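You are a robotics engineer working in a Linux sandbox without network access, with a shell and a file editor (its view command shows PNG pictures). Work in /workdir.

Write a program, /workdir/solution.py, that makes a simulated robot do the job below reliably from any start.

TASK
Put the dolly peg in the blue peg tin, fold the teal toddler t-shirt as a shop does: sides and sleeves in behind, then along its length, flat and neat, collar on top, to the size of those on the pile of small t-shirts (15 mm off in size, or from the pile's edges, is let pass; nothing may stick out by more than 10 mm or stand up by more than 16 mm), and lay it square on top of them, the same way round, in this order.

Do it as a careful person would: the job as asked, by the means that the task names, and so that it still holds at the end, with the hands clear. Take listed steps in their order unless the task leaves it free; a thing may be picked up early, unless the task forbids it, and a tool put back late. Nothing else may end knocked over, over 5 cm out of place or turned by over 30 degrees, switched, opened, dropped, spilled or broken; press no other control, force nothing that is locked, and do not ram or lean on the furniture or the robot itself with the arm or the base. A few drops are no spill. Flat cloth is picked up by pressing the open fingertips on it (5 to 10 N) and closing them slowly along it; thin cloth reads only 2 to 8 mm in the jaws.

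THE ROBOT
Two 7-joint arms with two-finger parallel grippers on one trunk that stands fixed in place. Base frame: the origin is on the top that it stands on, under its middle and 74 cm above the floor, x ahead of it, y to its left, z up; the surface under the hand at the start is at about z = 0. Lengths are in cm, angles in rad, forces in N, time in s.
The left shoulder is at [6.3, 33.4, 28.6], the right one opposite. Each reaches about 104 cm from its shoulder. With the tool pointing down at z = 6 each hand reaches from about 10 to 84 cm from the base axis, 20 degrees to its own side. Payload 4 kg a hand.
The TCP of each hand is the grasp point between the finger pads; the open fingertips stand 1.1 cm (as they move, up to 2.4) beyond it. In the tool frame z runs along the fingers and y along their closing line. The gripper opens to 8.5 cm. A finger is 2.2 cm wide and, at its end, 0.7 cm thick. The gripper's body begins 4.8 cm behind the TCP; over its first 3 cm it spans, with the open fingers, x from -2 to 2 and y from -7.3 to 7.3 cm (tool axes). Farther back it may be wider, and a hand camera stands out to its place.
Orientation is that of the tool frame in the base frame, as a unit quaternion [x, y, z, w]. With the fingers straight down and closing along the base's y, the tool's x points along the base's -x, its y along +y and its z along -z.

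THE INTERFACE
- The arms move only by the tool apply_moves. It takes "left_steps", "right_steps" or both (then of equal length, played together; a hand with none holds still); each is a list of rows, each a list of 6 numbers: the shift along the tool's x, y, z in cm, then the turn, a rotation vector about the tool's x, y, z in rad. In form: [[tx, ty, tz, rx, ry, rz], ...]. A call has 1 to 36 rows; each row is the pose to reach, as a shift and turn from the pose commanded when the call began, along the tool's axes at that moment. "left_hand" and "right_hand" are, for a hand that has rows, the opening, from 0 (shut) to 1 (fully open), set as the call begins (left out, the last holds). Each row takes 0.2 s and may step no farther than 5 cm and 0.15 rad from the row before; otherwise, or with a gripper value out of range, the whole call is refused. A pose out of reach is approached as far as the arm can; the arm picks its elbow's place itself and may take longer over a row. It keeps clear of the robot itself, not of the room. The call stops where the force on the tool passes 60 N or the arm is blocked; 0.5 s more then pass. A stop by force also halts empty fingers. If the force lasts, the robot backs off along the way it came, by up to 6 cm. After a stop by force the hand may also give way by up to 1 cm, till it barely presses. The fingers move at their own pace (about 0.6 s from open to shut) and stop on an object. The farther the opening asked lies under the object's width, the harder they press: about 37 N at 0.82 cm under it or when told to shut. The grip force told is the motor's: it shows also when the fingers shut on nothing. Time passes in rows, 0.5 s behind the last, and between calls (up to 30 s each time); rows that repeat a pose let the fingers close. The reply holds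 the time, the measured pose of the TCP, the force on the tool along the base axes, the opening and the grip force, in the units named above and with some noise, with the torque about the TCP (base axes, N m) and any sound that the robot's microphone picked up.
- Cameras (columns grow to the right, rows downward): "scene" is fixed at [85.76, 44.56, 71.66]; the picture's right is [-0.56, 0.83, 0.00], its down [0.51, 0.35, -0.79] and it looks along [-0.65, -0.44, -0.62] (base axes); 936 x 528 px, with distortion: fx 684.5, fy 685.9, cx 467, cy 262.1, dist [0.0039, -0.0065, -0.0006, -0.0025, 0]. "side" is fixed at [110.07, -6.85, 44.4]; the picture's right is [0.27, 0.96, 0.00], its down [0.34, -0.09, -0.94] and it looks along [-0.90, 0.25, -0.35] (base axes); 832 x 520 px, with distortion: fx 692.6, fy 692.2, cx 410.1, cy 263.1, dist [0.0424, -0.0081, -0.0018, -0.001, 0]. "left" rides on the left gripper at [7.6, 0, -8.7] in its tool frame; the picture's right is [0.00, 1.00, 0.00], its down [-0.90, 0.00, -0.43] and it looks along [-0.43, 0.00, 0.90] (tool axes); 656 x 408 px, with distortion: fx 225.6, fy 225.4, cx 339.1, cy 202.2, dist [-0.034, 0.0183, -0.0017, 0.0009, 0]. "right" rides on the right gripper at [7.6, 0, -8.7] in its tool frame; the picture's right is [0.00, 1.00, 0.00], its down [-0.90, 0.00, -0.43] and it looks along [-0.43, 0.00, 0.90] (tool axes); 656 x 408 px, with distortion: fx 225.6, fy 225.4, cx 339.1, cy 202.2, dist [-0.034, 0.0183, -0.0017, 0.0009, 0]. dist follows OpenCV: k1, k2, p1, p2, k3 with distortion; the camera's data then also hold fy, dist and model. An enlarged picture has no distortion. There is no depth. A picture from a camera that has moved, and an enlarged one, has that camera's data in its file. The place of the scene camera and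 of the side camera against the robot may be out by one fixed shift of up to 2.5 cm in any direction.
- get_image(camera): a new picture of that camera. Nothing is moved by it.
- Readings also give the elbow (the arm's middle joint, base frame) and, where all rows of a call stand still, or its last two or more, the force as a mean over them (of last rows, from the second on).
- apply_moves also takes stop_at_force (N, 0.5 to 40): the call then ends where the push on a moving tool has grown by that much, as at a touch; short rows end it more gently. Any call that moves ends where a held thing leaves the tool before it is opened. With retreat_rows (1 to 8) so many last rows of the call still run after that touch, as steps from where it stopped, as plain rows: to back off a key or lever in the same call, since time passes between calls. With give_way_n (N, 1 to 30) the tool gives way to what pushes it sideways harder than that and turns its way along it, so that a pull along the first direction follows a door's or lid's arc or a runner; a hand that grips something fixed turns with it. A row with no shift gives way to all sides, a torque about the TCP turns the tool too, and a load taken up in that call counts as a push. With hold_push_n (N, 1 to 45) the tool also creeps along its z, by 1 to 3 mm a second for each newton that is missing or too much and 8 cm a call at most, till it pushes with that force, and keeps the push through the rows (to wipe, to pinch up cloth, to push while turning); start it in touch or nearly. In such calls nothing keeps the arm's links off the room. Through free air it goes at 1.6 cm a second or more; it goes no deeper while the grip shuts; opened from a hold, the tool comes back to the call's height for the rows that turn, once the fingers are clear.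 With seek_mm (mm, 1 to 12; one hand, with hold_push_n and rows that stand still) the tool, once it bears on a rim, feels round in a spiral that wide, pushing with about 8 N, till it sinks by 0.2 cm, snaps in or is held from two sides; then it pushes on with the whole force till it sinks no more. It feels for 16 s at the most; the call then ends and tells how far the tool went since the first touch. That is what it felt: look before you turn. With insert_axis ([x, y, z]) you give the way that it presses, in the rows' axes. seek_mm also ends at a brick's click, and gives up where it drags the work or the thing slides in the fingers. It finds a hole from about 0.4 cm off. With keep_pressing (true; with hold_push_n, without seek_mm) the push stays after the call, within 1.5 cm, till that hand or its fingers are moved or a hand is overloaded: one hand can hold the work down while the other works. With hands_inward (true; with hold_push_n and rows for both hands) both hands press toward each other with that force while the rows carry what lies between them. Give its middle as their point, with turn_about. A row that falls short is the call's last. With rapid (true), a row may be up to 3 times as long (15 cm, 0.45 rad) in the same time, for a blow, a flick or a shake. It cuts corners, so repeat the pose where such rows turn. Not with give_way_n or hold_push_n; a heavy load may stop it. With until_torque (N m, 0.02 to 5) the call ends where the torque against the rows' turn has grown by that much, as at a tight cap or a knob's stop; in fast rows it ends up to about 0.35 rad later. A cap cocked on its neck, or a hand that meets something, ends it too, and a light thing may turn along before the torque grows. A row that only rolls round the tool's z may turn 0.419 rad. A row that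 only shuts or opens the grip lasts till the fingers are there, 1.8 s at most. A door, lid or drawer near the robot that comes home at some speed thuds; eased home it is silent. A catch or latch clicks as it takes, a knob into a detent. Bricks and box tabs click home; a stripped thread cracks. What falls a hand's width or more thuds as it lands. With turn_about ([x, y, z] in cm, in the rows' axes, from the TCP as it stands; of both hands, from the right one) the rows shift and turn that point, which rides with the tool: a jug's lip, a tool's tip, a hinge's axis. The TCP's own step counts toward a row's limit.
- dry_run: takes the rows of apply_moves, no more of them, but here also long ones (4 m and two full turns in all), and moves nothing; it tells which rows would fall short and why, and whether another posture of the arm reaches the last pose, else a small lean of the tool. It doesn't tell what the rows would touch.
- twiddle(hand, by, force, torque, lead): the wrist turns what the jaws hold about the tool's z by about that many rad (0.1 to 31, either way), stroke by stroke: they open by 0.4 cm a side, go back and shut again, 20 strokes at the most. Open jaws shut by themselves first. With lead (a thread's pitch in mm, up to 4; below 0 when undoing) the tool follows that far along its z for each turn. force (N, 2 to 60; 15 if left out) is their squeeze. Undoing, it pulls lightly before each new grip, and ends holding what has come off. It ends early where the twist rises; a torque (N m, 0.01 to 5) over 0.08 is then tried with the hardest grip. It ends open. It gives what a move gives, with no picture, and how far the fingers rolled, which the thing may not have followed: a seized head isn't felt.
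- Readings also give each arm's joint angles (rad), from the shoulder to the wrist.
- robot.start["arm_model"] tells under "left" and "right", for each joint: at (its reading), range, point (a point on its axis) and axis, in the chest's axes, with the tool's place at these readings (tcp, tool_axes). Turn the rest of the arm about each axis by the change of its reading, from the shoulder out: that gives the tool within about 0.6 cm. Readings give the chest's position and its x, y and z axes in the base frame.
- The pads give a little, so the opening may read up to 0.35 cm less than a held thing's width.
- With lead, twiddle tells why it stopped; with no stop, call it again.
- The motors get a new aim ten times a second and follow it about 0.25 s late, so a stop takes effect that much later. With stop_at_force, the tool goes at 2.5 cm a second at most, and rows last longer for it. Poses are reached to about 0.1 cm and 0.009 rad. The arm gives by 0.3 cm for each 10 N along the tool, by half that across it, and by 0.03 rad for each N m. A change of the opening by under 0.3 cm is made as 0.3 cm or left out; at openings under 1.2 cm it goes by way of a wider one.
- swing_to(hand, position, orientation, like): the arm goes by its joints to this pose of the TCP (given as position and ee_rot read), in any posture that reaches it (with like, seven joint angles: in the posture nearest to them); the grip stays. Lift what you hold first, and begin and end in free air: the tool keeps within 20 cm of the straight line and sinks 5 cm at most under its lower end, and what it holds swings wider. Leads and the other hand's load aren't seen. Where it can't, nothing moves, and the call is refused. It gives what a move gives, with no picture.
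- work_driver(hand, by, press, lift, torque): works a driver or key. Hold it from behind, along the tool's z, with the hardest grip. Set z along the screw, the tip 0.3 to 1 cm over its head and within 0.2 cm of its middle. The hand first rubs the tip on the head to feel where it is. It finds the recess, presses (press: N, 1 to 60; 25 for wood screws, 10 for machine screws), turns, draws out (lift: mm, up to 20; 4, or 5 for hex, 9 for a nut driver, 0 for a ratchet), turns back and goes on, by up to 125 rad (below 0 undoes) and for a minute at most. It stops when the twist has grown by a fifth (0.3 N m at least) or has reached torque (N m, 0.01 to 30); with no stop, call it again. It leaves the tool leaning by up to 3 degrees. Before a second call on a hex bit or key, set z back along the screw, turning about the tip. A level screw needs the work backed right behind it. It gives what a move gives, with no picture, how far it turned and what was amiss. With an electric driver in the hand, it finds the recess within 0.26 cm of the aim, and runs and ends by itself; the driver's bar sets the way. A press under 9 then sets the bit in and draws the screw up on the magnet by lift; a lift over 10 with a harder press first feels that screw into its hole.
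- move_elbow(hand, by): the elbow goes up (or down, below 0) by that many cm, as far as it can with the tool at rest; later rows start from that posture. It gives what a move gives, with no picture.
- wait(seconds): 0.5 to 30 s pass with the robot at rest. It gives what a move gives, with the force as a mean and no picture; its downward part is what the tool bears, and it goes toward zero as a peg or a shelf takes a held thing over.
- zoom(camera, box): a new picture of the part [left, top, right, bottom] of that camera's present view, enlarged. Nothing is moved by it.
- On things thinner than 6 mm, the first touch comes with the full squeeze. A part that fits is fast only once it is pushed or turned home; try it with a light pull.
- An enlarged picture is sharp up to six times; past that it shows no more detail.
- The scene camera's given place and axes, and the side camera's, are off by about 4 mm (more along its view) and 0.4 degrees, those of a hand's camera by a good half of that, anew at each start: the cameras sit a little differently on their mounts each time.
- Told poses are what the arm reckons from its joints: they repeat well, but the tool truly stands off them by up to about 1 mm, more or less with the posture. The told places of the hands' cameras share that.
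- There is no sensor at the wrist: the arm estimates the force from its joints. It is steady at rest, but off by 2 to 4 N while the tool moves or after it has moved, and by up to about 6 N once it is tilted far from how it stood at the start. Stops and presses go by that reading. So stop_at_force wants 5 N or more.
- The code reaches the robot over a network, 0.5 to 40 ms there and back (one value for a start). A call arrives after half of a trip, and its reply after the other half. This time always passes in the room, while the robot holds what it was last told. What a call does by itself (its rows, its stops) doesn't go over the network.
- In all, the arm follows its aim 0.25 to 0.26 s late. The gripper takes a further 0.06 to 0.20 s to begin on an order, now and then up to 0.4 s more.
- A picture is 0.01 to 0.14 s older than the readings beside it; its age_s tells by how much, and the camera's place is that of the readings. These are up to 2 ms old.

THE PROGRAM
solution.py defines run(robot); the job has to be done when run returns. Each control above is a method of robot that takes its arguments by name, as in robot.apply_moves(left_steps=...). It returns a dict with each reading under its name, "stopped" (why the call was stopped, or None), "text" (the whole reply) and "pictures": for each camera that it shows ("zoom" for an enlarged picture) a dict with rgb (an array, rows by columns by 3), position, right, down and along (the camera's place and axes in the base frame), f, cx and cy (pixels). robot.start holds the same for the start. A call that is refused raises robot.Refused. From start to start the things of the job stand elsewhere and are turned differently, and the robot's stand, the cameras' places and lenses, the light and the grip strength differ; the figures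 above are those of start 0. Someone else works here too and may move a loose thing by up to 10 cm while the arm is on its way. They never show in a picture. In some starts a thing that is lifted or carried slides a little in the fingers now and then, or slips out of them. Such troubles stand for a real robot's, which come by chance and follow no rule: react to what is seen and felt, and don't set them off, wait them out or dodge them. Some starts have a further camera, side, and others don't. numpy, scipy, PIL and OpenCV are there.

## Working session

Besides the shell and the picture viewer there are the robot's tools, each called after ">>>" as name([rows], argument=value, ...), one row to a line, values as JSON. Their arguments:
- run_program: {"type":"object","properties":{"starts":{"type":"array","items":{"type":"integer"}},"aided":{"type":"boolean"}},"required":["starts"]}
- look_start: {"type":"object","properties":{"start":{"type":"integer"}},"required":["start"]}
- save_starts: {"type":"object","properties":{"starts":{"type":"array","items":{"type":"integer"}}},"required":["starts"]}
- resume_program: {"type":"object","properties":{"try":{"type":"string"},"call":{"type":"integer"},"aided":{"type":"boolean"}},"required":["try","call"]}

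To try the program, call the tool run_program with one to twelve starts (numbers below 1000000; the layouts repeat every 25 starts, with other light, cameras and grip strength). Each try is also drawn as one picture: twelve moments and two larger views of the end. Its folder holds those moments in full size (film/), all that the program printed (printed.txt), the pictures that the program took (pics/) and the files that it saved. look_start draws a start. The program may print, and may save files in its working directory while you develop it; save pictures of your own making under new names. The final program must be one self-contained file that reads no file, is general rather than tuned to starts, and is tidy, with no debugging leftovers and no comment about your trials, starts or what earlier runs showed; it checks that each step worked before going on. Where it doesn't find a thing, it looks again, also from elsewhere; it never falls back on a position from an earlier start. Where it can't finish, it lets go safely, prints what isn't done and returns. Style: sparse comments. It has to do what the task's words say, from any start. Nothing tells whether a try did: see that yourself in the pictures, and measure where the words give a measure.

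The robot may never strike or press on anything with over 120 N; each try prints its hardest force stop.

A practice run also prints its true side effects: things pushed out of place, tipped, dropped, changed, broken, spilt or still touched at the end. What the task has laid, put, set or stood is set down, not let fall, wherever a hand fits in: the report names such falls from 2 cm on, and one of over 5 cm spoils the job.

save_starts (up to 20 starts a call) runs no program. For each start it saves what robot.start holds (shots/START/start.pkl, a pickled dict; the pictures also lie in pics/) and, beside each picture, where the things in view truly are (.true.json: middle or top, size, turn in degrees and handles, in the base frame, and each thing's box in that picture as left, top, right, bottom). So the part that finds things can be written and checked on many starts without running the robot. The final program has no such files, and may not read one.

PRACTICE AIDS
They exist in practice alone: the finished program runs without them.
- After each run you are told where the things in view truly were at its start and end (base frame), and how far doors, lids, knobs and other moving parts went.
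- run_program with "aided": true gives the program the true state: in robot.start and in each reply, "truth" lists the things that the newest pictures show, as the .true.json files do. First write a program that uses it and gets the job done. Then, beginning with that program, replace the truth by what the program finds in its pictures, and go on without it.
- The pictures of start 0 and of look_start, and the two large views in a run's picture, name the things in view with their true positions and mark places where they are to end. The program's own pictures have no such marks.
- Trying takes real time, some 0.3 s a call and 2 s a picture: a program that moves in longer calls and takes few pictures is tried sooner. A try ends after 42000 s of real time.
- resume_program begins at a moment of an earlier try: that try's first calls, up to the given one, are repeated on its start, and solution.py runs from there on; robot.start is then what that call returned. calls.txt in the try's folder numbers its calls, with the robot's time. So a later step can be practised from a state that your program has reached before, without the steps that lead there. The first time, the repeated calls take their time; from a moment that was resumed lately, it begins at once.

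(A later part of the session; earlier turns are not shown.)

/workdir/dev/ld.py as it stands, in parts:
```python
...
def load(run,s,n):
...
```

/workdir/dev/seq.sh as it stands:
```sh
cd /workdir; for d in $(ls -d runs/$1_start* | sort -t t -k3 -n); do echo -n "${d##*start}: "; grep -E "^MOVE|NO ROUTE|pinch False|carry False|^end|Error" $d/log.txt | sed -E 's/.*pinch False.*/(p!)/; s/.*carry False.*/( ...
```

```bash
cd /workdir && python3 dev/stk.py 036,037,038 2>&1 | cut -c1-230; sh dev/seq.sh 038 | cut -c1-260; cat dev/pick.py; cat dev/sub.py
```

```text
start  pile hd | turn | foot x,y  top x,y  rot | size  rag | packet | pinch lean(x,y) a,b | end lean a,b | yawdev | widths
037 550  15   47 | -0.2, 0.7 -1.6,-0.5  4.1 | [17.1, 18.8] 1.3 | [17.6, 19.9] | l 0.11,-0.01 r-0.13, 0.00 |  0.11,-0.25 -0.16,-0.15 | -0.16,-0.02 |  0.88, 0.88 
037 550  10   38 |  0.1, 0.8 -1.1,-0.0  3.8 | [17.2, 19.1] 0.9 | [17.9, 19.7] | l 0.11,-0.00 r-0.13, 0.00 |  0.11,-0.16 -0.15,-0.18 | -0.11,-0.02 |  0.88, 0.72 [17.6, 19.7]0.8
037 551  73   25 | -0.2, 0.2 -0.1,-0.1 -0.4 | [17.7, 19.6] 0.2 | [18.0, 19.6] | l 0.12, 0.00 r-0.12,-0.00 |  0.15, 0.05 -0.11,-0.03 |  0.01, 0.01 |  0.82, 0.73 [17.8, 20.2]0.2
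037 553  22   45 | -0.3, 0.1 -0.1,-0.9 -0.7 | [16.4, 19.0] 1.0 | [16.9, 20.5] | l 0.11, 0.01 r-0.13,-0.00 |  0.11,-0.32 -0.11,-0.03 | -0.13, 0.03 |  0.81, 0.88 
037 555  51  -61 | -0.0,-0.9 -1.1,-1.6  3.0 | [17.1, 19.4] 0.9 | [17.1, 19.6] | l-0.00, 0.00 r-0.02, 0.00 | -0.16, 0.07 -0.05,-0.22 |  0.02, 0.01 |  0.94, 0.76 
037 557  44   65 |  0.1, 0.2 -0.7,-0.5  2.3 | [17.4, 19.3] 0.5 | [17.5, 20.0] | l 0.13,-0.00 r-0.11, 0.00 |  0.10, 0.02 -0.14,-0.22 | -0.03,-0.02 |  0.80, 0.76 
037 557  36  -69 |  0.1, 0.2 -1.1,-0.5  3.6 | [17.8, 19.4] 0.9 | [17.4, 21.1] | l 0.02, 0.00 r-0.02,-0.00 |  0.02, 0.02 -0.02,-0.32 | -0.00,-0.00 |  0.91, 0.80 [17.9, 19.5]0.8
037 560  61   83 |  0.2, 0.2 -0.6,-0.2  2.4 | [18.4, 19.7] 0.2 | [17.8, 19.8] | l 0.13,-0.00 r-0.11, 0.00 |  0.12, 0.01 -0.13,-0.09 | -0.03,-0.03 |  0.84, 0.84 [18.5, 19.9]0.3
037 561  67 -151 | -0.2, 0.1 -0.7,-0.9  1.5 | [21.0, 19.3] 0.8 | [18.3, 19.7] | r 0.10, 0.00 l-0.13,-0.00 | -0.11, 0.26  0.15,-0.64 | -0.10,-0.15 |  0.81, 0.68 
037 564  40   63 | -0.1, 0.3 -1.4,-0.8  3.9 | [16.8, 18.9] 0.4 | [17.8, 19.8] | l 0.08,-0.00 r-0.16, 0.04 |  0.15, 0.02 -0.10,-0.03 | -0.04,-0.22 |  0.92, 0.76 
037 566  74  107 | -0.3, 0.6 -0.5, 0.2  0.3 | [17.3, 19.7] 0.4 | [17.6, 20.6] | l 0.09,-0.00 r-0.15, 0.01 |  0.15,-0.02 -0.11,-0.00 |  0.00,-0.06 |  0.80, 0.64 [17.4, 20.0]0.4
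037 567  31   57 |  0.4, 0.6 -0.3,-0.7  2.1 | [16.9, 18.5] 0.4 | [17.2, 20.0] | l 0.10,-0.00 r-0.15, 0.02 |  0.12, 0.03 -0.07,-0.28 | -0.01,-0.07 |  0.84, 0.80 
037 569   7   28 |  0.4,-0.9 -0.6,-2.0  3.0 | [16.9, 18.9] 1.6 | [17.1, 20.2] | l 0.11,-0.00 r-0.13, 0.00 |  0.13,-0.21 -0.08,-0.46 | -0.15,-0.04 |  0.81, 0.81 
037 570  92 -124 | -0.4, 0.5  0.5,-0.1 -2.6 | [18.0, 19.5] 0.9 | [17.1, 20.3] | r 0.17, 0.00 l-0.06,-0.00 |  0.18,-0.03 -0.08,-0.03 | -0.02,-0.02 |  0.80, 0.65 [18.1, 19.4]0.9
038 575  25   36 | -0.1,-0.6 -0.1,-1.9 -0.2 | [17.5, 18.6] 0.5 | [17.4, 20.3] | l 0.11, 0.00 r-0.13, 0.01 |  0.09,-0.40 -0.14,-0.11 | -0.24,-0.03 |  0.89, 0.96 [17.8, 18.7]0.2
038 575  27   35 | -0.1, 0.2  0.5,-1.1 -1.6 | [18.0, 18.5] 0.3 | [17.9, 19.9] | l 0.13, 0.00 r-0.11, 0.00 |  0.14, 0.01 -0.12,-0.08 |  0.01, 0.01 |  0.85, 0.85 [18.4, 19.0]0.6
038 576  69   41 | -0.2, 1.5  0.1, 0.6 -0.7 | [17.8, 19.1] 1.1 | [17.1, 18.7] | l 0.10, 0.01 r-0.53,-0.01 |  0.07,-0.26 -0.08, 0.26 |  0.05, 0.05 |  0.72, 0.68 [17.8, 19.8]1.0
038 578  22   37 |  0.0, 0.2 -1.7,-1.1  5.2 | [16.5, 18.9] 1.0 | [17.0, 20.3] | l 0.11, 0.01 r-0.13, 0.00 |  0.11,-0.31 -0.12,-0.04 | -0.15, 0.00 |  1.16, 0.82 
038 579 102  -24 | -1.6, 1.0 -0.4, 0.2 -3.6 | [17.0, 19.3] 1.2 | [16.9, 19.6] | r 0.00, 0.00 l-0.01, 0.00 |  0.05,-0.09 -0.02,-0.02 | -0.06,-0.01 |  0.84, 0.75 [17.2, 19.8]1.5
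038 580  31   58 |  0.8,-0.6 -0.2,-1.2  2.5 | [17.4, 19.2] 1.0 | [17.3, 21.0] | l 0.11,-0.00 r-0.13, 0.00 |  0.09,-0.67 -0.10,-0.32 | -0.32,-0.01 |  0.81, 0.76 [17.7, 19.6]1.3
038 582  36   46 |  0.5, 0.6 -0.4,-1.2  2.8 | [16.4, 18.2] 0.6 | [16.5, 20.9] | l 0.11, 0.00 r-0.13,-0.00 | -0.00,-0.70 -0.15,-0.24 | -0.38, 0.01 |  0.88, 0.75 [16.7, 19.0]0.5
038 586  68 -116 | -0.3, 0.6 -1.1,-0.9  2.3 | [16.9, 18.6] 0.6 | [16.5, 19.6] | r-0.00,-0.00 l-0.01,-0.00 | -0.21, 0.17  0.27,-0.48 |  0.03, 0.01 |  0.81, 0.70 [17.0, 18.8]0.7
038 586  66 -116 | -0.3, 0.8 -0.7,-0.5  1.2 | [17.7, 18.8] 0.7 | [17.0, 19.8] | r-0.01,-0.00 l-0.01,-0.00 | -0.19, 0.13  0.30,-0.52 |  0.02,-0.01 |  0.78, 0.78 [17.7, 19.0]0.9
038 589  40   42 | -0.5, 1.1 -0.3,-0.1 -0.5 | [17.7, 18.8] 0.8 | [17.9, 21.0] | l-0.02, 0.04 r-0.23,-0.00 |  0.16,-0.00 -0.11,-0.01 | -0.00, 0.01 |  1.12, 0.84 [18.1, 19.4]0.6
038 591  60   81 | -0.2, 0.1 -1.8,-0.7  4.7 | [17.6, 19.4] 1.0 | [17.5, 19.7] | l 0.10, 0.00 r-0.15, 0.02 |  0.15, 0.01 -0.12,-0.02 | -0.01,-0.09 |  0.81, 0.89 [17.6, 19.9]1.1
038 592  31   69 | -1.1,-0.5 -1.7,-1.9  2.0 | [16.6, 18.6] 1.4 | [17.2, 20.0] | l 0.11,-0.00 r-0.13,-0.00 |  0.06,-0.62 -0.14,-0.30 | -0.33,-0.03 |  1.07, 0.84 
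038 592  31   68 | -0.8, 0.1 -1.9,-0.9  3.7 | [16.8, 19.0] 0.7 | [16.8, 21.0] | l 0.11, 0.00 r-0.13,-0.00 |  0.06,-0.62 -0.14,-0.30 | -0.32,-0.02 |  0.84, 0.81 
038 594  10  -46 |  0.0, 1.1  1.1,-0.8 -3.3 | [17.6, 18.1] 1.2 | [18.0, 20.4] | l-0.16,-0.01 r-0.34, 0.00 |  0.12, 0.05 -0.00,-0.36 | -0.05,-0.05 |  0.83, 0.80 [17.6, 18.9]1.2
038 594  10  -97 |  0.0, 0.5  0.1,-0.3 -0.4 | [17.8, 19.1] 0.3 | [18.2, 19.5] | l 0.11,-0.00 r-0.13,-0.00 |  0.05, 0.35 -0.02,-0.37 |  0.15,-0.01 |  0.88, 0.80 [17.9, 19.5]0.3
575: kite kite kite hung open side strip packet stacked stacked kite kite hung kite hung cuffs open open open open side strip NR packet stacked stacked kite TypeError: can't multiply sequence by non-int of type 'numpy.bool' end 5682 CRASH
576: kite hung cuffs open open side strip kite hung side side NR open cuffs open open cuffs open side NR open side strip packet stacked stacked stacked TypeError: can't multiply sequence by non-int of type 'numpy.bool' end 5491 CRASH
578: kite hung kite hung open open open side strip NR NR NR kite kite hung open open open side strip NR packet stacked stacked stacked stacked kite kite hung open TypeError: can't multiply sequence by non-int of type 'numpy.bool' end 5382 CRASH
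579: kite hung cuffs open open side strip NR NR NR kite hung kite hung cuffs open open open side NR side side strip packet stacked kite kite hung TypeError: can't multiply sequence by non-int of type 'numpy.bool' end 5475 CRASH
580: kite kite kite hung kite kite kite hung open open side strip packet kite hung cuffs side NR NR kite hung cuffs open open side strip packet stacked TypeError: can't multiply sequence by non-int of type 'numpy.bool' end 5619 CRASH
582: kite hung cuffs open side strip packet kite hung cuffs open open side open side strip packet stacked stacked stacked stacked stacked stacked kite TypeError: can't multiply sequence by non-int of type 'numpy.bool' end 5557 CRASH
585: kite hung cuffs open side strip NR NR NR cuffs (c!) kite hung open side strip NR NR NR open side strip NR NR NR open kite hung kite hung open open side strip NR NR NR open kite TypeError: can't multiply sequence by non-int of type 'numpy.bool' end 5549 CR
586: kite NR kite kite hung cuffs open open side strip packet stacked NR kite hung open cuffs open open open open side strip packet stacked end 4766 The peg is in the tin and the t-shirt lies folded on the pil
589: kite hung cuffs open open side strip NR NR NR open kite kite hung kite hung cuffs open side strip NR NR packet stacked end 4613 The peg is in the tin and the t-shirt lies folded on the pil
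591: kite hung cuffs open NR NR cuffs open open side strip NR NR packet stacked stacked kite hung cuffs kite hung open open NR kite hung kite hung cuffs open open TypeError: can't multiply sequence by non-int of type 'numpy.bool' end 5490 CRASH
592: kite hung kite hung cuffs open open open side strip packet stacked kite kite hung cuffs open open side strip packet stacked stacked kite kite hung TypeError: can't multiply sequence by non-int of type 'numpy.bool' end 5582 CRASH
594: kite hung cuffs open side (c!) NR NR kite hung open side strip packet stacked kite kite hung open open side strip packet stacked end 4492 The peg is in the tin and the t-shirt lies folded on the pil
import sys,glob,cv2,numpy as np,re
# pick.py RUN width cols  start:n,start:n,... | stage
run=sys.argv[1]; w=int(sys.argv[2]); k=int(sys.argv[3]); fs=[]
for a in sys.argv[4].split(','):
    if ':' in a:
        s,n=a.split(':'); fs+=glob.glob(f'/workdir/runs/{run}_start{s}/top{n}_*.jpg')
    else: fs+=sorted(glob.glob(f'/workdir/runs/{run}_start*/top*_{a}.jpg'),key=lambda f:[int(x) for x in re.findall(r'\d+',f)])
ims=[]
for f in fs:
    im=cv2.resize(cv2.imread(f),(w,w),interpolation=cv2.INTER_AREA); t=re.search(r'start(\d+)',f).group(1)+' '+f.split('/top')[1][:-4]
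    cv2.putText(im,t,(3,w-6),0,.5,(0,0,0),3); cv2.putText(im,t,(3,w-6),0,.5,(0,255,255),1); ims.append(im)
while len(ims)%k: ims.append(ims[0]*0)
cv2.imwrite('/workdir/v/s.jpg',np.vstack([np.hstack(ims[i:i+k]) for i in range(0,len(ims),k)]),[1,90])
def sub(f,a,b,n=1):
    s=open('/workdir/src/'+f).read(); assert s.count(a)>=1,(f,a); assert n==0 or s.count(a)==n,(f,a,s.count(a)); open('/workdir/src/'+f,'w').write(s.replace(a,b))
```

```bash
cd /workdir && python3 dev/fin.py 038 | cut -c1-240; ls runs | sed 's/_start.*//' | sort | uniq -c | tail -15; python3 dev/fin.py 038 -v; cat shots/0/pics/*scene*.true.json 2>/dev/null | head -c 3000; ls shots/0
```

```text
575 11 stack me [17.5,18.6] r0.5 off [-0.1,-1.2] max 1.9 | blk [0.1,-1.5] da -0 tee [0.0,-2.5] [[-8.4,-9.5],[8.5,-10.4],[8.6,6.1],[-7.8,6.9]] top 7.7
575 12 press me [17.8,18.7] r0.2 off [-0.2,-1.4] max 2.0 | blk [0.0,-1.7] da -0 tee [-0.0,-2.6] [[-8.5,-10.5],[8.4,-10.8],[8.5,6.6],[-8.0,6.8]] top 7.1
575 13 stack me [18.5,21.2] r0.7 off [-0.1,2.3] max 3.1
575 27 stack me [18.0,18.5] r0.3 off [0.2,-0.4] max 1.4
575 28 press me [18.4,19.0] r0.6 off [0.4,-0.6] max 1.4 | blk [0.7,-0.9] da -2 tee [0.5,-1.6] [[-8.3,-9.4],[8.6,-9.7],[8.8,8.0],[-8.6,7.3]] top 6.9
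575 29 stack me [19.5,20.5] r1.0 off [0.3,2.0] max 2.8
576 23 stack me [17.8,19.1] r1.1 off [-0.0,1.0] max 1.6
576 24 press me [17.8,19.8] r1.0 off [-0.0,0.9] max 1.2
576 25 stack me [18.3,20.0] r0.9 off [0.2,1.8] max 1.9
576 26 press me [18.5,20.3] r0.9 off [0.4,1.7] max 1.9
576 27 stack me [19.1,20.4] r1.1 off [-0.6,1.6] max 2.2
576 28 press me [19.0,20.6] r1.1 off [-0.5,1.6] max 2.4
578 22 stack me [16.5,18.9] r1.0 off [-0.8,-0.4] max 2.4
578 23 stack me [17.7,20.1] r0.5 off [-0.2,1.4] max 1.6
578 24 press me [17.6,20.4] r0.5 off [-0.4,1.2] max 1.4
578 25 stack me [18.3,20.4] r1.2 off [0.5,1.3] max 2.0
578 26 press me [18.4,20.5] r1.2 off [0.5,1.4] max 2.1
578 27 stack me [18.7,20.6] r1.4 off [0.5,1.6] max 2.1
578 28 press me [18.6,20.8] r1.4 off [0.5,1.5] max 2.2
579 24 stack me [17.0,19.3] r1.2 off [-1.0,0.6] max 2.0
579 25 press me [17.2,19.8] r1.5 off [-1.1,-0.1] max 2.2
580 28 stack me [17.4,19.2] r1.0 off [0.3,-0.9] max 1.6
580 29 press me [17.7,19.6] r1.3 off [0.1,-1.1] max 1.7
582 20 stack me [16.4,18.2] r0.6 off [0.0,-0.3] max 1.6
582 21 press me [16.7,19.0] r0.5 off [0.0,-1.0] max 1.8
582 22 stack me [17.9,19.5] r1.1 off [0.5,2.2] max 3.2
582 23 stack me [18.0,20.2] r1.0 off [1.1,1.6] max 2.6
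582 24 stack me [18.0,20.5] r1.0 off [1.0,1.5] max 2.8
582 25 stack me [17.9,20.9] r1.1 off [1.0,1.9] max 3.4
582 26 stack me [18.1,21.3] r1.6 off [0.7,2.4] max 3.7
586 12 stack me [16.9,18.6] r0.6 off [-0.7,-0.2] max 1.7
586 13 press me [17.0,18.8] r0.7 off [-0.8,-0.2] max 1.5
586 26 stack me [17.7,18.8] r0.7 off [-0.5,0.2] max 1.0
586 27 press me [17.7,19.0] r0.9 off [-0.8,0.2] max 1.0
586 28 press me [17.7,19.0] r0.9 off [-0.7,0.1] max 0.9
589 22 stack me [17.7,18.8] r0.8 off [-0.4,0.5] max 1.2
589 23 press me [18.1,19.4] r0.6 off [-0.4,-0.2] max 0.5
589 24 press me [18.1,19.4] r0.6 off [-0.4,-0.2] max 0.5
591 13 stack me [17.6,19.4] r1.0 off [-1.0,-0.3] max 2.0
591 14 press me [17.6,19.9] r1.1 off [-1.1,-0.5] max 2.0
591 15 stack me [18.5,20.0] r1.2 off [0.2,1.5] max 2.2
592 14 stack me [16.6,18.6] r1.4 off [-1.4,-1.2] max 2.4
592 24 stack me [16.8,19.0] r0.7 off [-1.4,-0.4] max 2.5
592 25 stack me [18.0,17.5] r1.0 off [-0.1,-0.1] max 2.0
594 13 stack me [17.6,18.1] r1.2 off [0.5,0.1] max 1.6
594 14 press me [17.6,18.9] r1.2 off [0.4,-0.3] max 1.4
594 23 stack me [17.8,19.1] r0.3 off [0.0,0.1] max 0.5
594 24 press me [17.9,19.5] r0.3 off [0.1,-0.2] max 0.4
      1 025
      1 026
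     12 027
      1 028
     12 029
     12 030
      1 031
      1 032
      1 033
      1 034
     12 035
     12 036
     12 037
     12 038
      1 cams337.pkl
{'name': 'teal toddler t-shirt', 'centre': [25.2, -20.1, 5.3], 'corners': [[15.3, -15.4, 5.9], [21.7, -31.1, 5.5], [36.7, -24.2, 6.4], [30.4, -9.0, 5.2]], 'top_z': 7.7, 'own_corners': [[31.7, -10.6, 5.1], [36.7, -20.8, 5.1], [23.3, -15.2, 5.1], [28.7, -20.8, 5.8]], 'lies_open': 0.28, 'neck': [34.6, -18.0, 5.1]}
{"time_s": 0.0, "things": [{"name": "dolly peg", "centre": [49.2, -2.4, 0.8], "size": [9.0, 1.4, 1.5], "yaw": -30.0, "tilt": 0, "foot_top_z": [0.0, 1.5], "box": [294, 393, 364, 427]}, {"name": "peg tin", "top": [42.7, 11.6, 0.4], "size": [14.4, 7.4], "yaw": 165.0}, {"name": "teal toddler t-shirt", "centre": [10.7, 15.0, 2.3], "corners": [[17.8, 22.8, 0.2], [-0.7, 18.7, 0.5], [10.8, 2.5, 1.4], [22.0, 13.3, 2.4]], "top_z": 6.0, "own_corners": [[6.9, 6.7, 0.2], [15.8, 8.7, 1.5], [21.1, 14.0, 1.1], [0.6, 18.4, 0.1]], "lies_open": 0.24, "neck": [20.0, 21.4, 1.5], "box": [514, 253, 644, 351]}, {"name": "folded red t-shirt", "centre": [27.5, -19.0, 3.0], "size": [18.0, 19.9, 2.0], "yaw": -65.0, "tilt": 0, "foot_top_z": [2.0, 4.1], "box": [277, 228, 406, 311]}, {"name": "folded cream t-shirt", "centre": [28.1, -19.6, 1.0], "size": [18.0, 19.9, 2.0], "yaw": -68.0, "tilt": 0, "foot_top_z": [-0.2, 2.2], "box": [274, 253, 405, 324]}, {"name": "blue peg tin", "centre": [42.7, 11.6, 1.8], "size": [15.0, 8.0, 3.5], "yaw": 165.0, "tilt": 0, "foot_top_z": [0.0, 3.5], "box": [381, 368, 508, 479]}]}pics
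start.pkl
```

```bash
cd /workdir && python3 dev/pick.py 038 380 4 576:22,576:23,578:21,578:22,579:23,579:24,580:27,580:28,591:12,591:13,592:13,592:14,592:23,592:24,594:12,594:13
```

```text
(no output)
```

View /workdir/v/s.jpg

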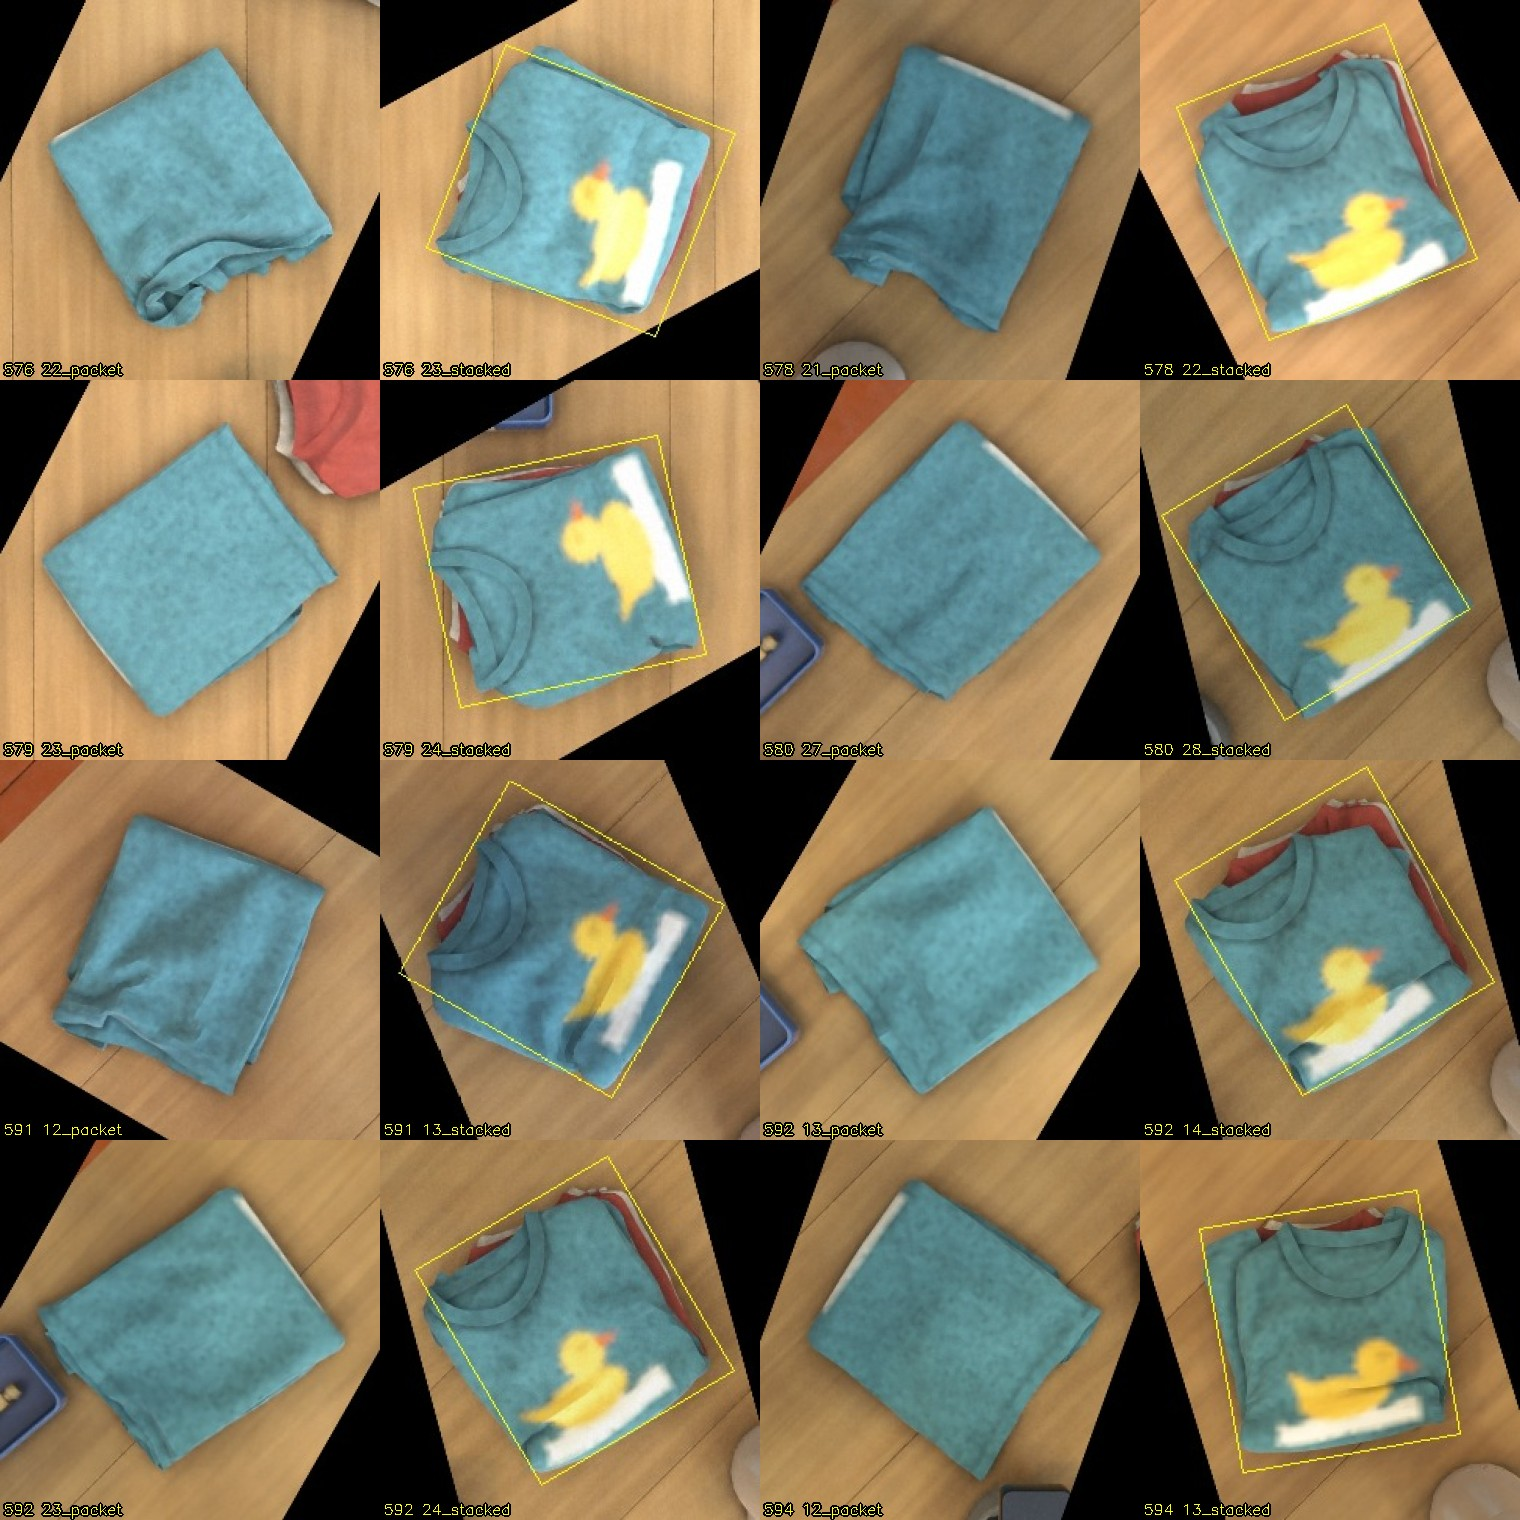

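```bash
cd /workdir && for s in 575 576 578 579 580 582 585 586 589 591 592 594; do echo "== $s $(grep -m1 '^pile' runs/038_start$s/log.txt | cut -c1-32) $(grep -m1 berth runs/038_start$s/log.txt)"; grep -A3 -E "SEE [0-9]+ strip" runs/038_start$s/log.txt | grep -E "SEE|area" | sed -E 's/\|.*//' | paste - - | cut -c1-150 | head -3; done; head -5 runs/038_start575/calls.txt; ls cache
```

```text
== 575 pile [27.29, -19.27] 24.7 [17.1,         berth [28.5, 10.1] 169.2 6.0
[ 1213r 366.7s] SEE 9 strip  	        area 670 print 0 block [34.6, 14.3] 155.7 size [17.8, 38.6] ragged 0.8
[ 4453r 979.0s] SEE 25 strip  	        area 649 print 0 block [29.7, 14.1] 174.7 size [17.2, 38.9] ragged 0.4
== 576 pile [48.33, -9.96] 69.0 [17.2,          berth [29.5, 12.3] 221.5 8.5
[ 1370r 376.0s] SEE 9 strip  	        area 651 print 0 block [20.3, 10.9] 298.6 size [17.3, 38.4] ragged 1.2
[ 3786r 949.3s] SEE 21 strip  	        area 619 print 0 block [31.3, 8.0] 211.0 size [16.8, 38.2] ragged 0.8
== 578 pile [29.97, -14.82] 21.6 [17.2,         berth [26.5, 13.2] 174.7 12.1
[ 1856r 481.6s] SEE 11 strip  	        area 631 print 0 block [31.4, 12.6] 154.0 size [16.6, 38.7] ragged 0.8
[ 3216r 776.2s] SEE 20 strip  	        area 644 print 0 block [30.5, 20.7] 156.6 size [16.9, 38.9] ragged 0.9
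== 579 pile [42.47, -12.08] 102.3 [17.2         berth [28.9, 12.9] 41.1 9.4
[ 1409r 380.2s] SEE 9 strip  	        area 628 print 0 block [24.4, 17.0] 40.7 size [16.5, 39.1] ragged 0.7
[ 4050r 882.9s] SEE 22 strip  	        area 627 print 0 block [20.5, 12.9] 304.7 size [16.4, 39.1] ragged 0.3
== 580 pile [16.99, -13.25] 30.7 [17.2,         berth [35.9, 12.0] 133.6 30.3
[ 2329r 536.8s] SEE 14 strip  	        area 646 print 0 block [30.6, 7.6] 136.4 size [17.0, 38.9] ragged 0.4
[ 4791r 999.1s] SEE 26 strip  	        area 631 print 0 block [37.6, 11.7] 136.5 size [16.8, 38.9] ragged 0.8
== 582 pile [20.6, -16.8] 35.1 [17.1, 1         berth [36.6, 10.0] 136.9 24.9
[ 1224r 357.5s] SEE 8 strip  	        area 657 print 0 block [31.3, 7.2] 140.9 size [17.3, 39.0] ragged 0.7
[ 3162r 757.3s] SEE 18 strip  	        area 615 print 0 block [34.3, 13.3] 149.1 size [16.1, 39.2] ragged 0.6
== 585 pile [21.53, -18.21] 60.9 [17.4,         berth [33.3, 11.5] 148.2 25.9
[ 1268r 354.2s] SEE 8 strip  	        area 651 print 0 block [30.5, 5.4] 150.1 size [17.2, 38.9] ragged 0.6
[ 2534r 604.1s] SEE 15 strip  	        area 647 print 0 block [29.9, 5.9] 151.4 size [17.0, 38.9] ragged 0.5
[ 3086r 715.1s] SEE 19 strip  	        area 657 print 0 block [30.6, 5.8] 152.3 size [17.2, 38.8] ragged 0.5
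== 586 pile [22.67, -43.76] 67.9 [17.3,         berth [31.5, -9.1] 358.5 4.1
[ 1502r 439.5s] SEE 10 strip  	        area 616 print 0 block [31.9, -14.2] 4.8 size [16.2, 38.8] ragged 0.4
[ 4080r 991.7s] SEE 24 strip  	        area 643 print 0 block [30.4, -15.0] 0.4 size [17.1, 38.8] ragged 0.4
== 589 pile [29.37, -15.73] 40.3 [17.3,         berth [27.1, 12.3] 172.9 10.8
[ 1609r 396.6s] SEE 9 strip  	        area 632 print 0 block [32.1, 11.6] 152.4 size [16.7, 38.9] ragged 0.9
[ 3727r 782.3s] SEE 20 strip  	        area 665 print 0 block [24.0, 17.1] 178.5 size [17.3, 38.8] ragged 0.5
== 591 pile [25.75, -12.98] 59.7 [17.3,         berth [32.6, 17.5] 154.3 22.9
[ 1744r 480.5s] SEE 11 strip  	        area 673 print 0 block [34.1, 16.7] 156.2 size [17.5, 39.2] ragged 0.3
== 592 pile [18.96, -14.42] 30.7 [17.2,         berth [40.5, 8.2] 125.7 41.2
[ 2018r 470.0s] SEE 12 strip  	        area 620 print 0 block [37.0, 2.9] 124.1 size [16.6, 37.7] ragged 0.9
[ 3927r 823.6s] SEE 22 strip  	        area 638 print 0 block [36.3, 4.1] 124.3 size [17.1, 38.4] ragged 0.9
== 594 pile [22.18, -19.34] 10.0 [17.1,         berth [27.4, 13.8] 237.3 5.4
[ 1948r 474.0s] SEE 11 strip  	        area 638 print 0 block [26.1, 15.3] 235.7 size [16.9, 38.6] ragged 0.6
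[ 3912r 830.5s] SEE 21 strip  	        area 665 print 0 block [30.5, 17.0] 297.0 size [17.5, 38.8] ragged 0.5
1 8.9 s swing_to
2 16.3 s swing_to
3 16.4 s get_image
4 16.4 s get_image
5 16.5 s dry_run
337.pkl
454.pkl
```

```bash
cd /workdir && python3 - <<'E'
import json,glob
for n in range(25):
    fs=glob.glob(f'shots/{n}/pics/*.true.json')
    T={}
    for f in fs:
        for t in json.load(open(f))['things']: T[t['name']]=t
    r=T.get('folded red t-shirt'); k=T.get('blue peg tin')
    print(n, r and (r['centre'][:2], (r['yaw']+90)%360, r['size']), k and k['centre'][:2], [x for x in T if x not in ('dolly peg','peg tin','teal toddler t-shirt','folded red t-shirt','folded cream t-shirt','blue peg tin')])
E
```

```text
0 ([27.5, -19.0], 25.0, [18.0, 19.9, 2.0]) [42.7, 11.6] []
1 ([48.3, -9.9], 69.0, [18.0, 19.9, 2.0]) [46.1, 21.7] []
2 ([21.6, -17.6], 359.0, [18.0, 19.9, 2.0]) [59.0, -24.9] ['green tape gun']
3 ([30.3, -14.7], 22.0, [18.0, 19.9, 2.0]) [48.9, 13.3] []
4 ([42.5, -12.1], 102.0, [18.0, 19.9, 2.0]) [51.6, 25.3] []
5 ([16.7, -12.8], 31.0, [18.0, 19.9, 2.0]) [45.9, -4.5] []
6 ([46.3, -13.5], 75.0, [18.0, 19.9, 2.0]) [44.7, 23.6] []
7 ([20.6, -16.9], 36.0, [18.0, 19.9, 2.0]) [43.5, 9.6] []
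8 ([49.2, -8.3], 94.0, [18.0, 19.9, 2.0]) [45.0, 27.4] []
9 ([18.7, -15.8], 11.0, [18.0, 19.9, 2.0]) [54.0, -18.1] []
10 ([21.5, -18.0], 61.0, [18.0, 19.9, 2.0]) [49.4, 3.7] []
11 ([22.6, -43.9], 68.0, [18.0, 19.9, 2.0]) [48.2, -18.5] []
12 ([29.1, -31.1], 31.0, [18.0, 19.9, 2.0]) [59.9, -29.5] []
13 ([50.1, 20.2], 103.0, [18.0, 19.9, 2.0]) [20.2, 53.4] []
14 ([29.3, -15.7], 40.0, [18.0, 19.9, 2.0]) [48.3, 6.8] []
15 ([46.5, -17.4], 89.0, [18.0, 19.9, 2.0]) [52.6, 25.9] []
16 ([25.8, -12.7], 60.0, [18.0, 19.9, 2.0]) [53.0, 8.3] []
17 ([19.4, -14.5], 31.0, [18.0, 19.9, 2.0]) [40.7, 2.8] []
18 ([25.2, -23.6], 341.0, [18.0, 19.9, 2.0]) [60.9, -19.9] ['green tape gun']
19 ([22.4, -19.3], 10.0, [18.0, 19.9, 2.0]) [58.1, 3.8] []
20 ([41.7, -13.4], 92.0, [18.0, 19.9, 2.0]) [42.1, 18.6] []
21 ([24.7, -25.3], 349.0, [18.0, 19.9, 2.0]) [53.4, -24.9] []
22 ([25.8, -36.1], 356.0, [18.0, 19.9, 2.0]) [48.9, -27.7] []
23 ([49.5, -14.0], 92.0, [18.0, 19.9, 2.0]) [53.7, 21.1] []
24 ([28.3, -29.4], 29.0, [18.0, 19.9, 2.0]) [57.6, -29.2] []
```

```bash
cd /workdir && grep -n -A32 "SEE 13 packet" runs/038_start592/log.txt | cut -c1-260; awk '$2>490 && $2<560' runs/038_start592/calls.txt | tr '\n' ';'; ls runs/038_start592 runs/038_start592/pics | head -80 | tr '\n' ' '
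```

```text
190:[ 2132r 488.8s] SEE 13 packet  | l [46.0, 51.0, 28.4] w3.04 g0.0 F[-0.7, 0.0, -0.2] | r [28.6, 5.2, 48.1] w8.53 g0.0 F[1.3, -1.7, -0.4]
191-        tee [[28.6,22.3,0.2],[23.9,17.2,0.2],[33.9,13.9,1.1],[37.1,13.6,1.5]] neck [29.6,18.6,0.2] top 3.7 open 0.28
192-        area 326 print 0 block [31.4, 11.9] 122.6 size [17.2, 20.0] ragged 0.4
193-        slack 1.33 flaws [0.6, 1.7, 18.3] offset 43.1
194-pile [18.99, -14.43] 30.7 [17.1, 18.8] true [19.4, -14.5, 3.0] -59.0 [18.0, 19.9, 2.0]
195-   plan stacked 4 routes cost 2.8  cpu 103
196-MOVE stacked
197-        widths [0.84, 1.07] [13.0, 16.2]
198-[ 2216r 505.9s]  pinch True {'right': [30.18, 1.26, 0.05, 3.71, 0.11, 0.07], 'left': [41.37, 9.01, 0.05, 3.71, -0.09, -0.06]}  | l [41.7, 9.2, 3.1] w1.07 g24.3 F[-3.7, 3.1, 16.2] | r [30.0, 1.4, 3.1] w0.84 g13.8 F[1.9, 1.8, 13.0]
199-        tee [[30.1,21.0,0.2],[24.8,15.5,0.2],[34.9,12.8,1.1],[37.9,12.4,1.2]] neck [30.8,17.4,0.3] top 3.6 open 0.25
200-        joints [[0.951, 0.799, 0.665, 1.873, -0.784, 0.833, -0.398], [1.342, 0.677, 0.492, 2.093, -0.721, 0.393, 0.265]]
201-[ 2342r 512.4s]  carry True {'right': [17.57, -23.18, 5.8, 5.22, -0.33, -0.03], 'left': [10.63, -11.49, 5.8, 4.92, -0.5, -0.37]}  | l [11.9, -10.7, 7.8] w0.81 g25.6 F[1.6, 1.8, 4.0] | r [18.3, -23.1, 8.0] w0.75 g11.3 F[0.4, -0.7, 3.0]
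202-        tee [[22.5,-4.6,4.8],[25.8,-16.5,4.7],[18.1,-10.8,6.3],[14.5,-10.5,4.8]] neck [23.6,-7.9,4.8] top 8.3 open 0.21
203-   -> stacked angle 31 place [19.0, -14.4] took 259r {'red': ([19.4, -14.5], -59.0)}
204-[ 2411r 523.4s] SEE 14 stacked  | l [17.3, -8.7, 48.0] w8.53 g0.1 F[-0.1, 0.2, 0.3] | r [46.0, -51.0, 28.5] w2.96 g0.0 F[1.0, -0.6, 0.0]
205-        tee [[22.5,-4.5,4.8],[25.9,-16.4,4.6],[18.2,-10.7,6.3],[14.5,-10.5,5.0]] neck [23.7,-7.8,4.7] top 7.9 open 0.26
206-        area 294 print 59 block [17.3, -13.9] 32.7 size [16.6, 18.6] ragged 1.4
207-        corners vs pile [[-1.0, -2.2], [-2.4, -1.6], [-1.7, -0.2], [-0.4, -0.8]]
208-        slack 1.34 flaws [2.0, 2.0, 19.7] offset 2.4
209-   plan kite 34 routes cost 1.6 best: total 0 own 0 later 0 cpu 110
210-MOVE kite
211-   swing right [46.0, -51.0, 26.0, 2.7, 0.0, 0.0] True
212-        widths [0.61] [14.4]
213-[ 2570r 545.8s]  pinch True {'left': [24.33, -19.1, 4.15, 2.17, 0.02, -0.03]}  | l [24.3, -19.3, 7.3] w0.61 g6.3 F[-1.8, 2.0, 14.4] | r [46.0, -51.0, 28.4] w2.96 g0.1 F[1.5, -1.8, 0.2]
214-        tee [[22.6,-4.6,4.8],[26.0,-16.5,4.5],[18.4,-10.9,6.3],[14.6,-10.5,5.0]] neck [24.0,-8.5,4.7] top 8.2 open 0.26
215-        joints [[1.545, 0.838, 0.541, 1.482, -0.492, 0.92, 0.115], [-0.567, 0.342, -0.204, 1.525, 0.079, 1.281, -0.072]]
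216-[ 2685r 557.0s]  carry True {'left': [10.2, 10.6, 0.9, -0.2, -0.03, 0.08]}  | l [10.2, 10.4, 3.3] w0.23 g25.9 F[0.1, 0.7, 3.5] | r [46.0, -51.0, 28.4] w2.96 g0.0 F[1.5, -1.8, 0.2]
217-        tee [[45.5,6.5,0.2],[35.5,6.3,0.1],[16.7,6.6,0.2],[37.3,-3.1,0.2]] neck [18.1,6.9,1.5] top 3.5 open 0.4
218-   -> kite angle 168 place [30.8, 6.3] took 289r {'peg': ([23.1, 32.2], 130.0), 'red': ([19.4, -14.6], -59.0)}
219-[ 2713r 568.6s] SEE 15 kite  | l [46.0, 51.0, 28.5] w3.04 g0.1 F[-1.1, -0.1, 0.4] | r [27.3, 1.3, 47.8] w8.47 g0.0 F[2.2, -0.5, -2.3]
220-        tee [[45.5,6.5,0.2],[35.5,6.3,0.1],[16.7,6.5,0.1],[37.3,-3.1,0.2]] neck [18.3,6.8,1.5] top 3.7 open 0.4
221-        area 471 print 27 block [26.3, 7.2] 174.6 size [13.3, 36.0] ragged 2.8
222-        lie [30.1, 18.9] 223 crease -40.1 -0.7 misfit 2.02
222 495.0 s apply_moves;223 495.1 s get_image;224 495.1 s zoom;225 495.5 s dry_run;226 501.4 s apply_moves;227 501.5 s dry_run;228 502.4 s apply_moves;229 503.6 s apply_moves;230 505.9 s apply_moves;231 512.4 s apply_moves;232 514.2 s apply_moves;233 515.1 s apply_moves;234 515.3 s dry_run;235 519.5 s apply_moves;236 523.4 s apply_moves;237 523.5 s get_image;238 523.5 s zoom;239 534.0 s swing_to;240 534.2 s dry_run;241 537.9 s apply_moves;242 537.9 s dry_run;243 539.1 s apply_moves;244 540.3 s apply_moves;245 545.8 s apply_moves;246 553.7 s apply_moves;247 557.0 s apply_moves;248 558.2 s apply_moves;249 559.3 s apply_moves;250 559.4 s dry_run;runs/038_start592: calls.txt film film.png log.txt pics printed.txt solution.py top10_open.jpg top11_side.jpg top12_strip.jpg top13_packet.jpg top14_stacked.jpg top15_kite.jpg top16_kite.jpg top17_hung.jpg top18_cuffs.jpg top19_open.jpg top1_heap.jpg top20_open.jpg top21_side.jpg top22_strip.jpg top23_packet.jpg top24_stacked.jpg top25_stacked.jpg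 top26_kite.jpg top27_kite.jpg top28_hung.jpg top2_heap.jpg top3_kite.jpg top4_hung.jpg top5_kite.jpg top6_hung.jpg top7_cuffs.jpg top8_open.jpg top9_open.jpg view1.pkl view10.pkl view11.pkl view12.pkl view13.pkl view14.pkl view15.pkl view16.pkl view17.pkl view18.pkl view19.pkl view2.pkl view20.pkl view21.pkl view22.pkl view23.pkl view24.pkl view25.pkl view26.pkl view27.pkl view28.pkl view3.pkl view4.pkl view5.pkl view6.pkl view7.pkl view8.pkl view9.pkl  runs/038_start592/pics: 000_left.json 000_left.png 000_right.json 000_right.png 000_scene.json 000_scene.png 000_side.json 000_side.png 005_left.json 005_left.png 006_right.json 006_right.png 009_left.json 009_left.png 
```

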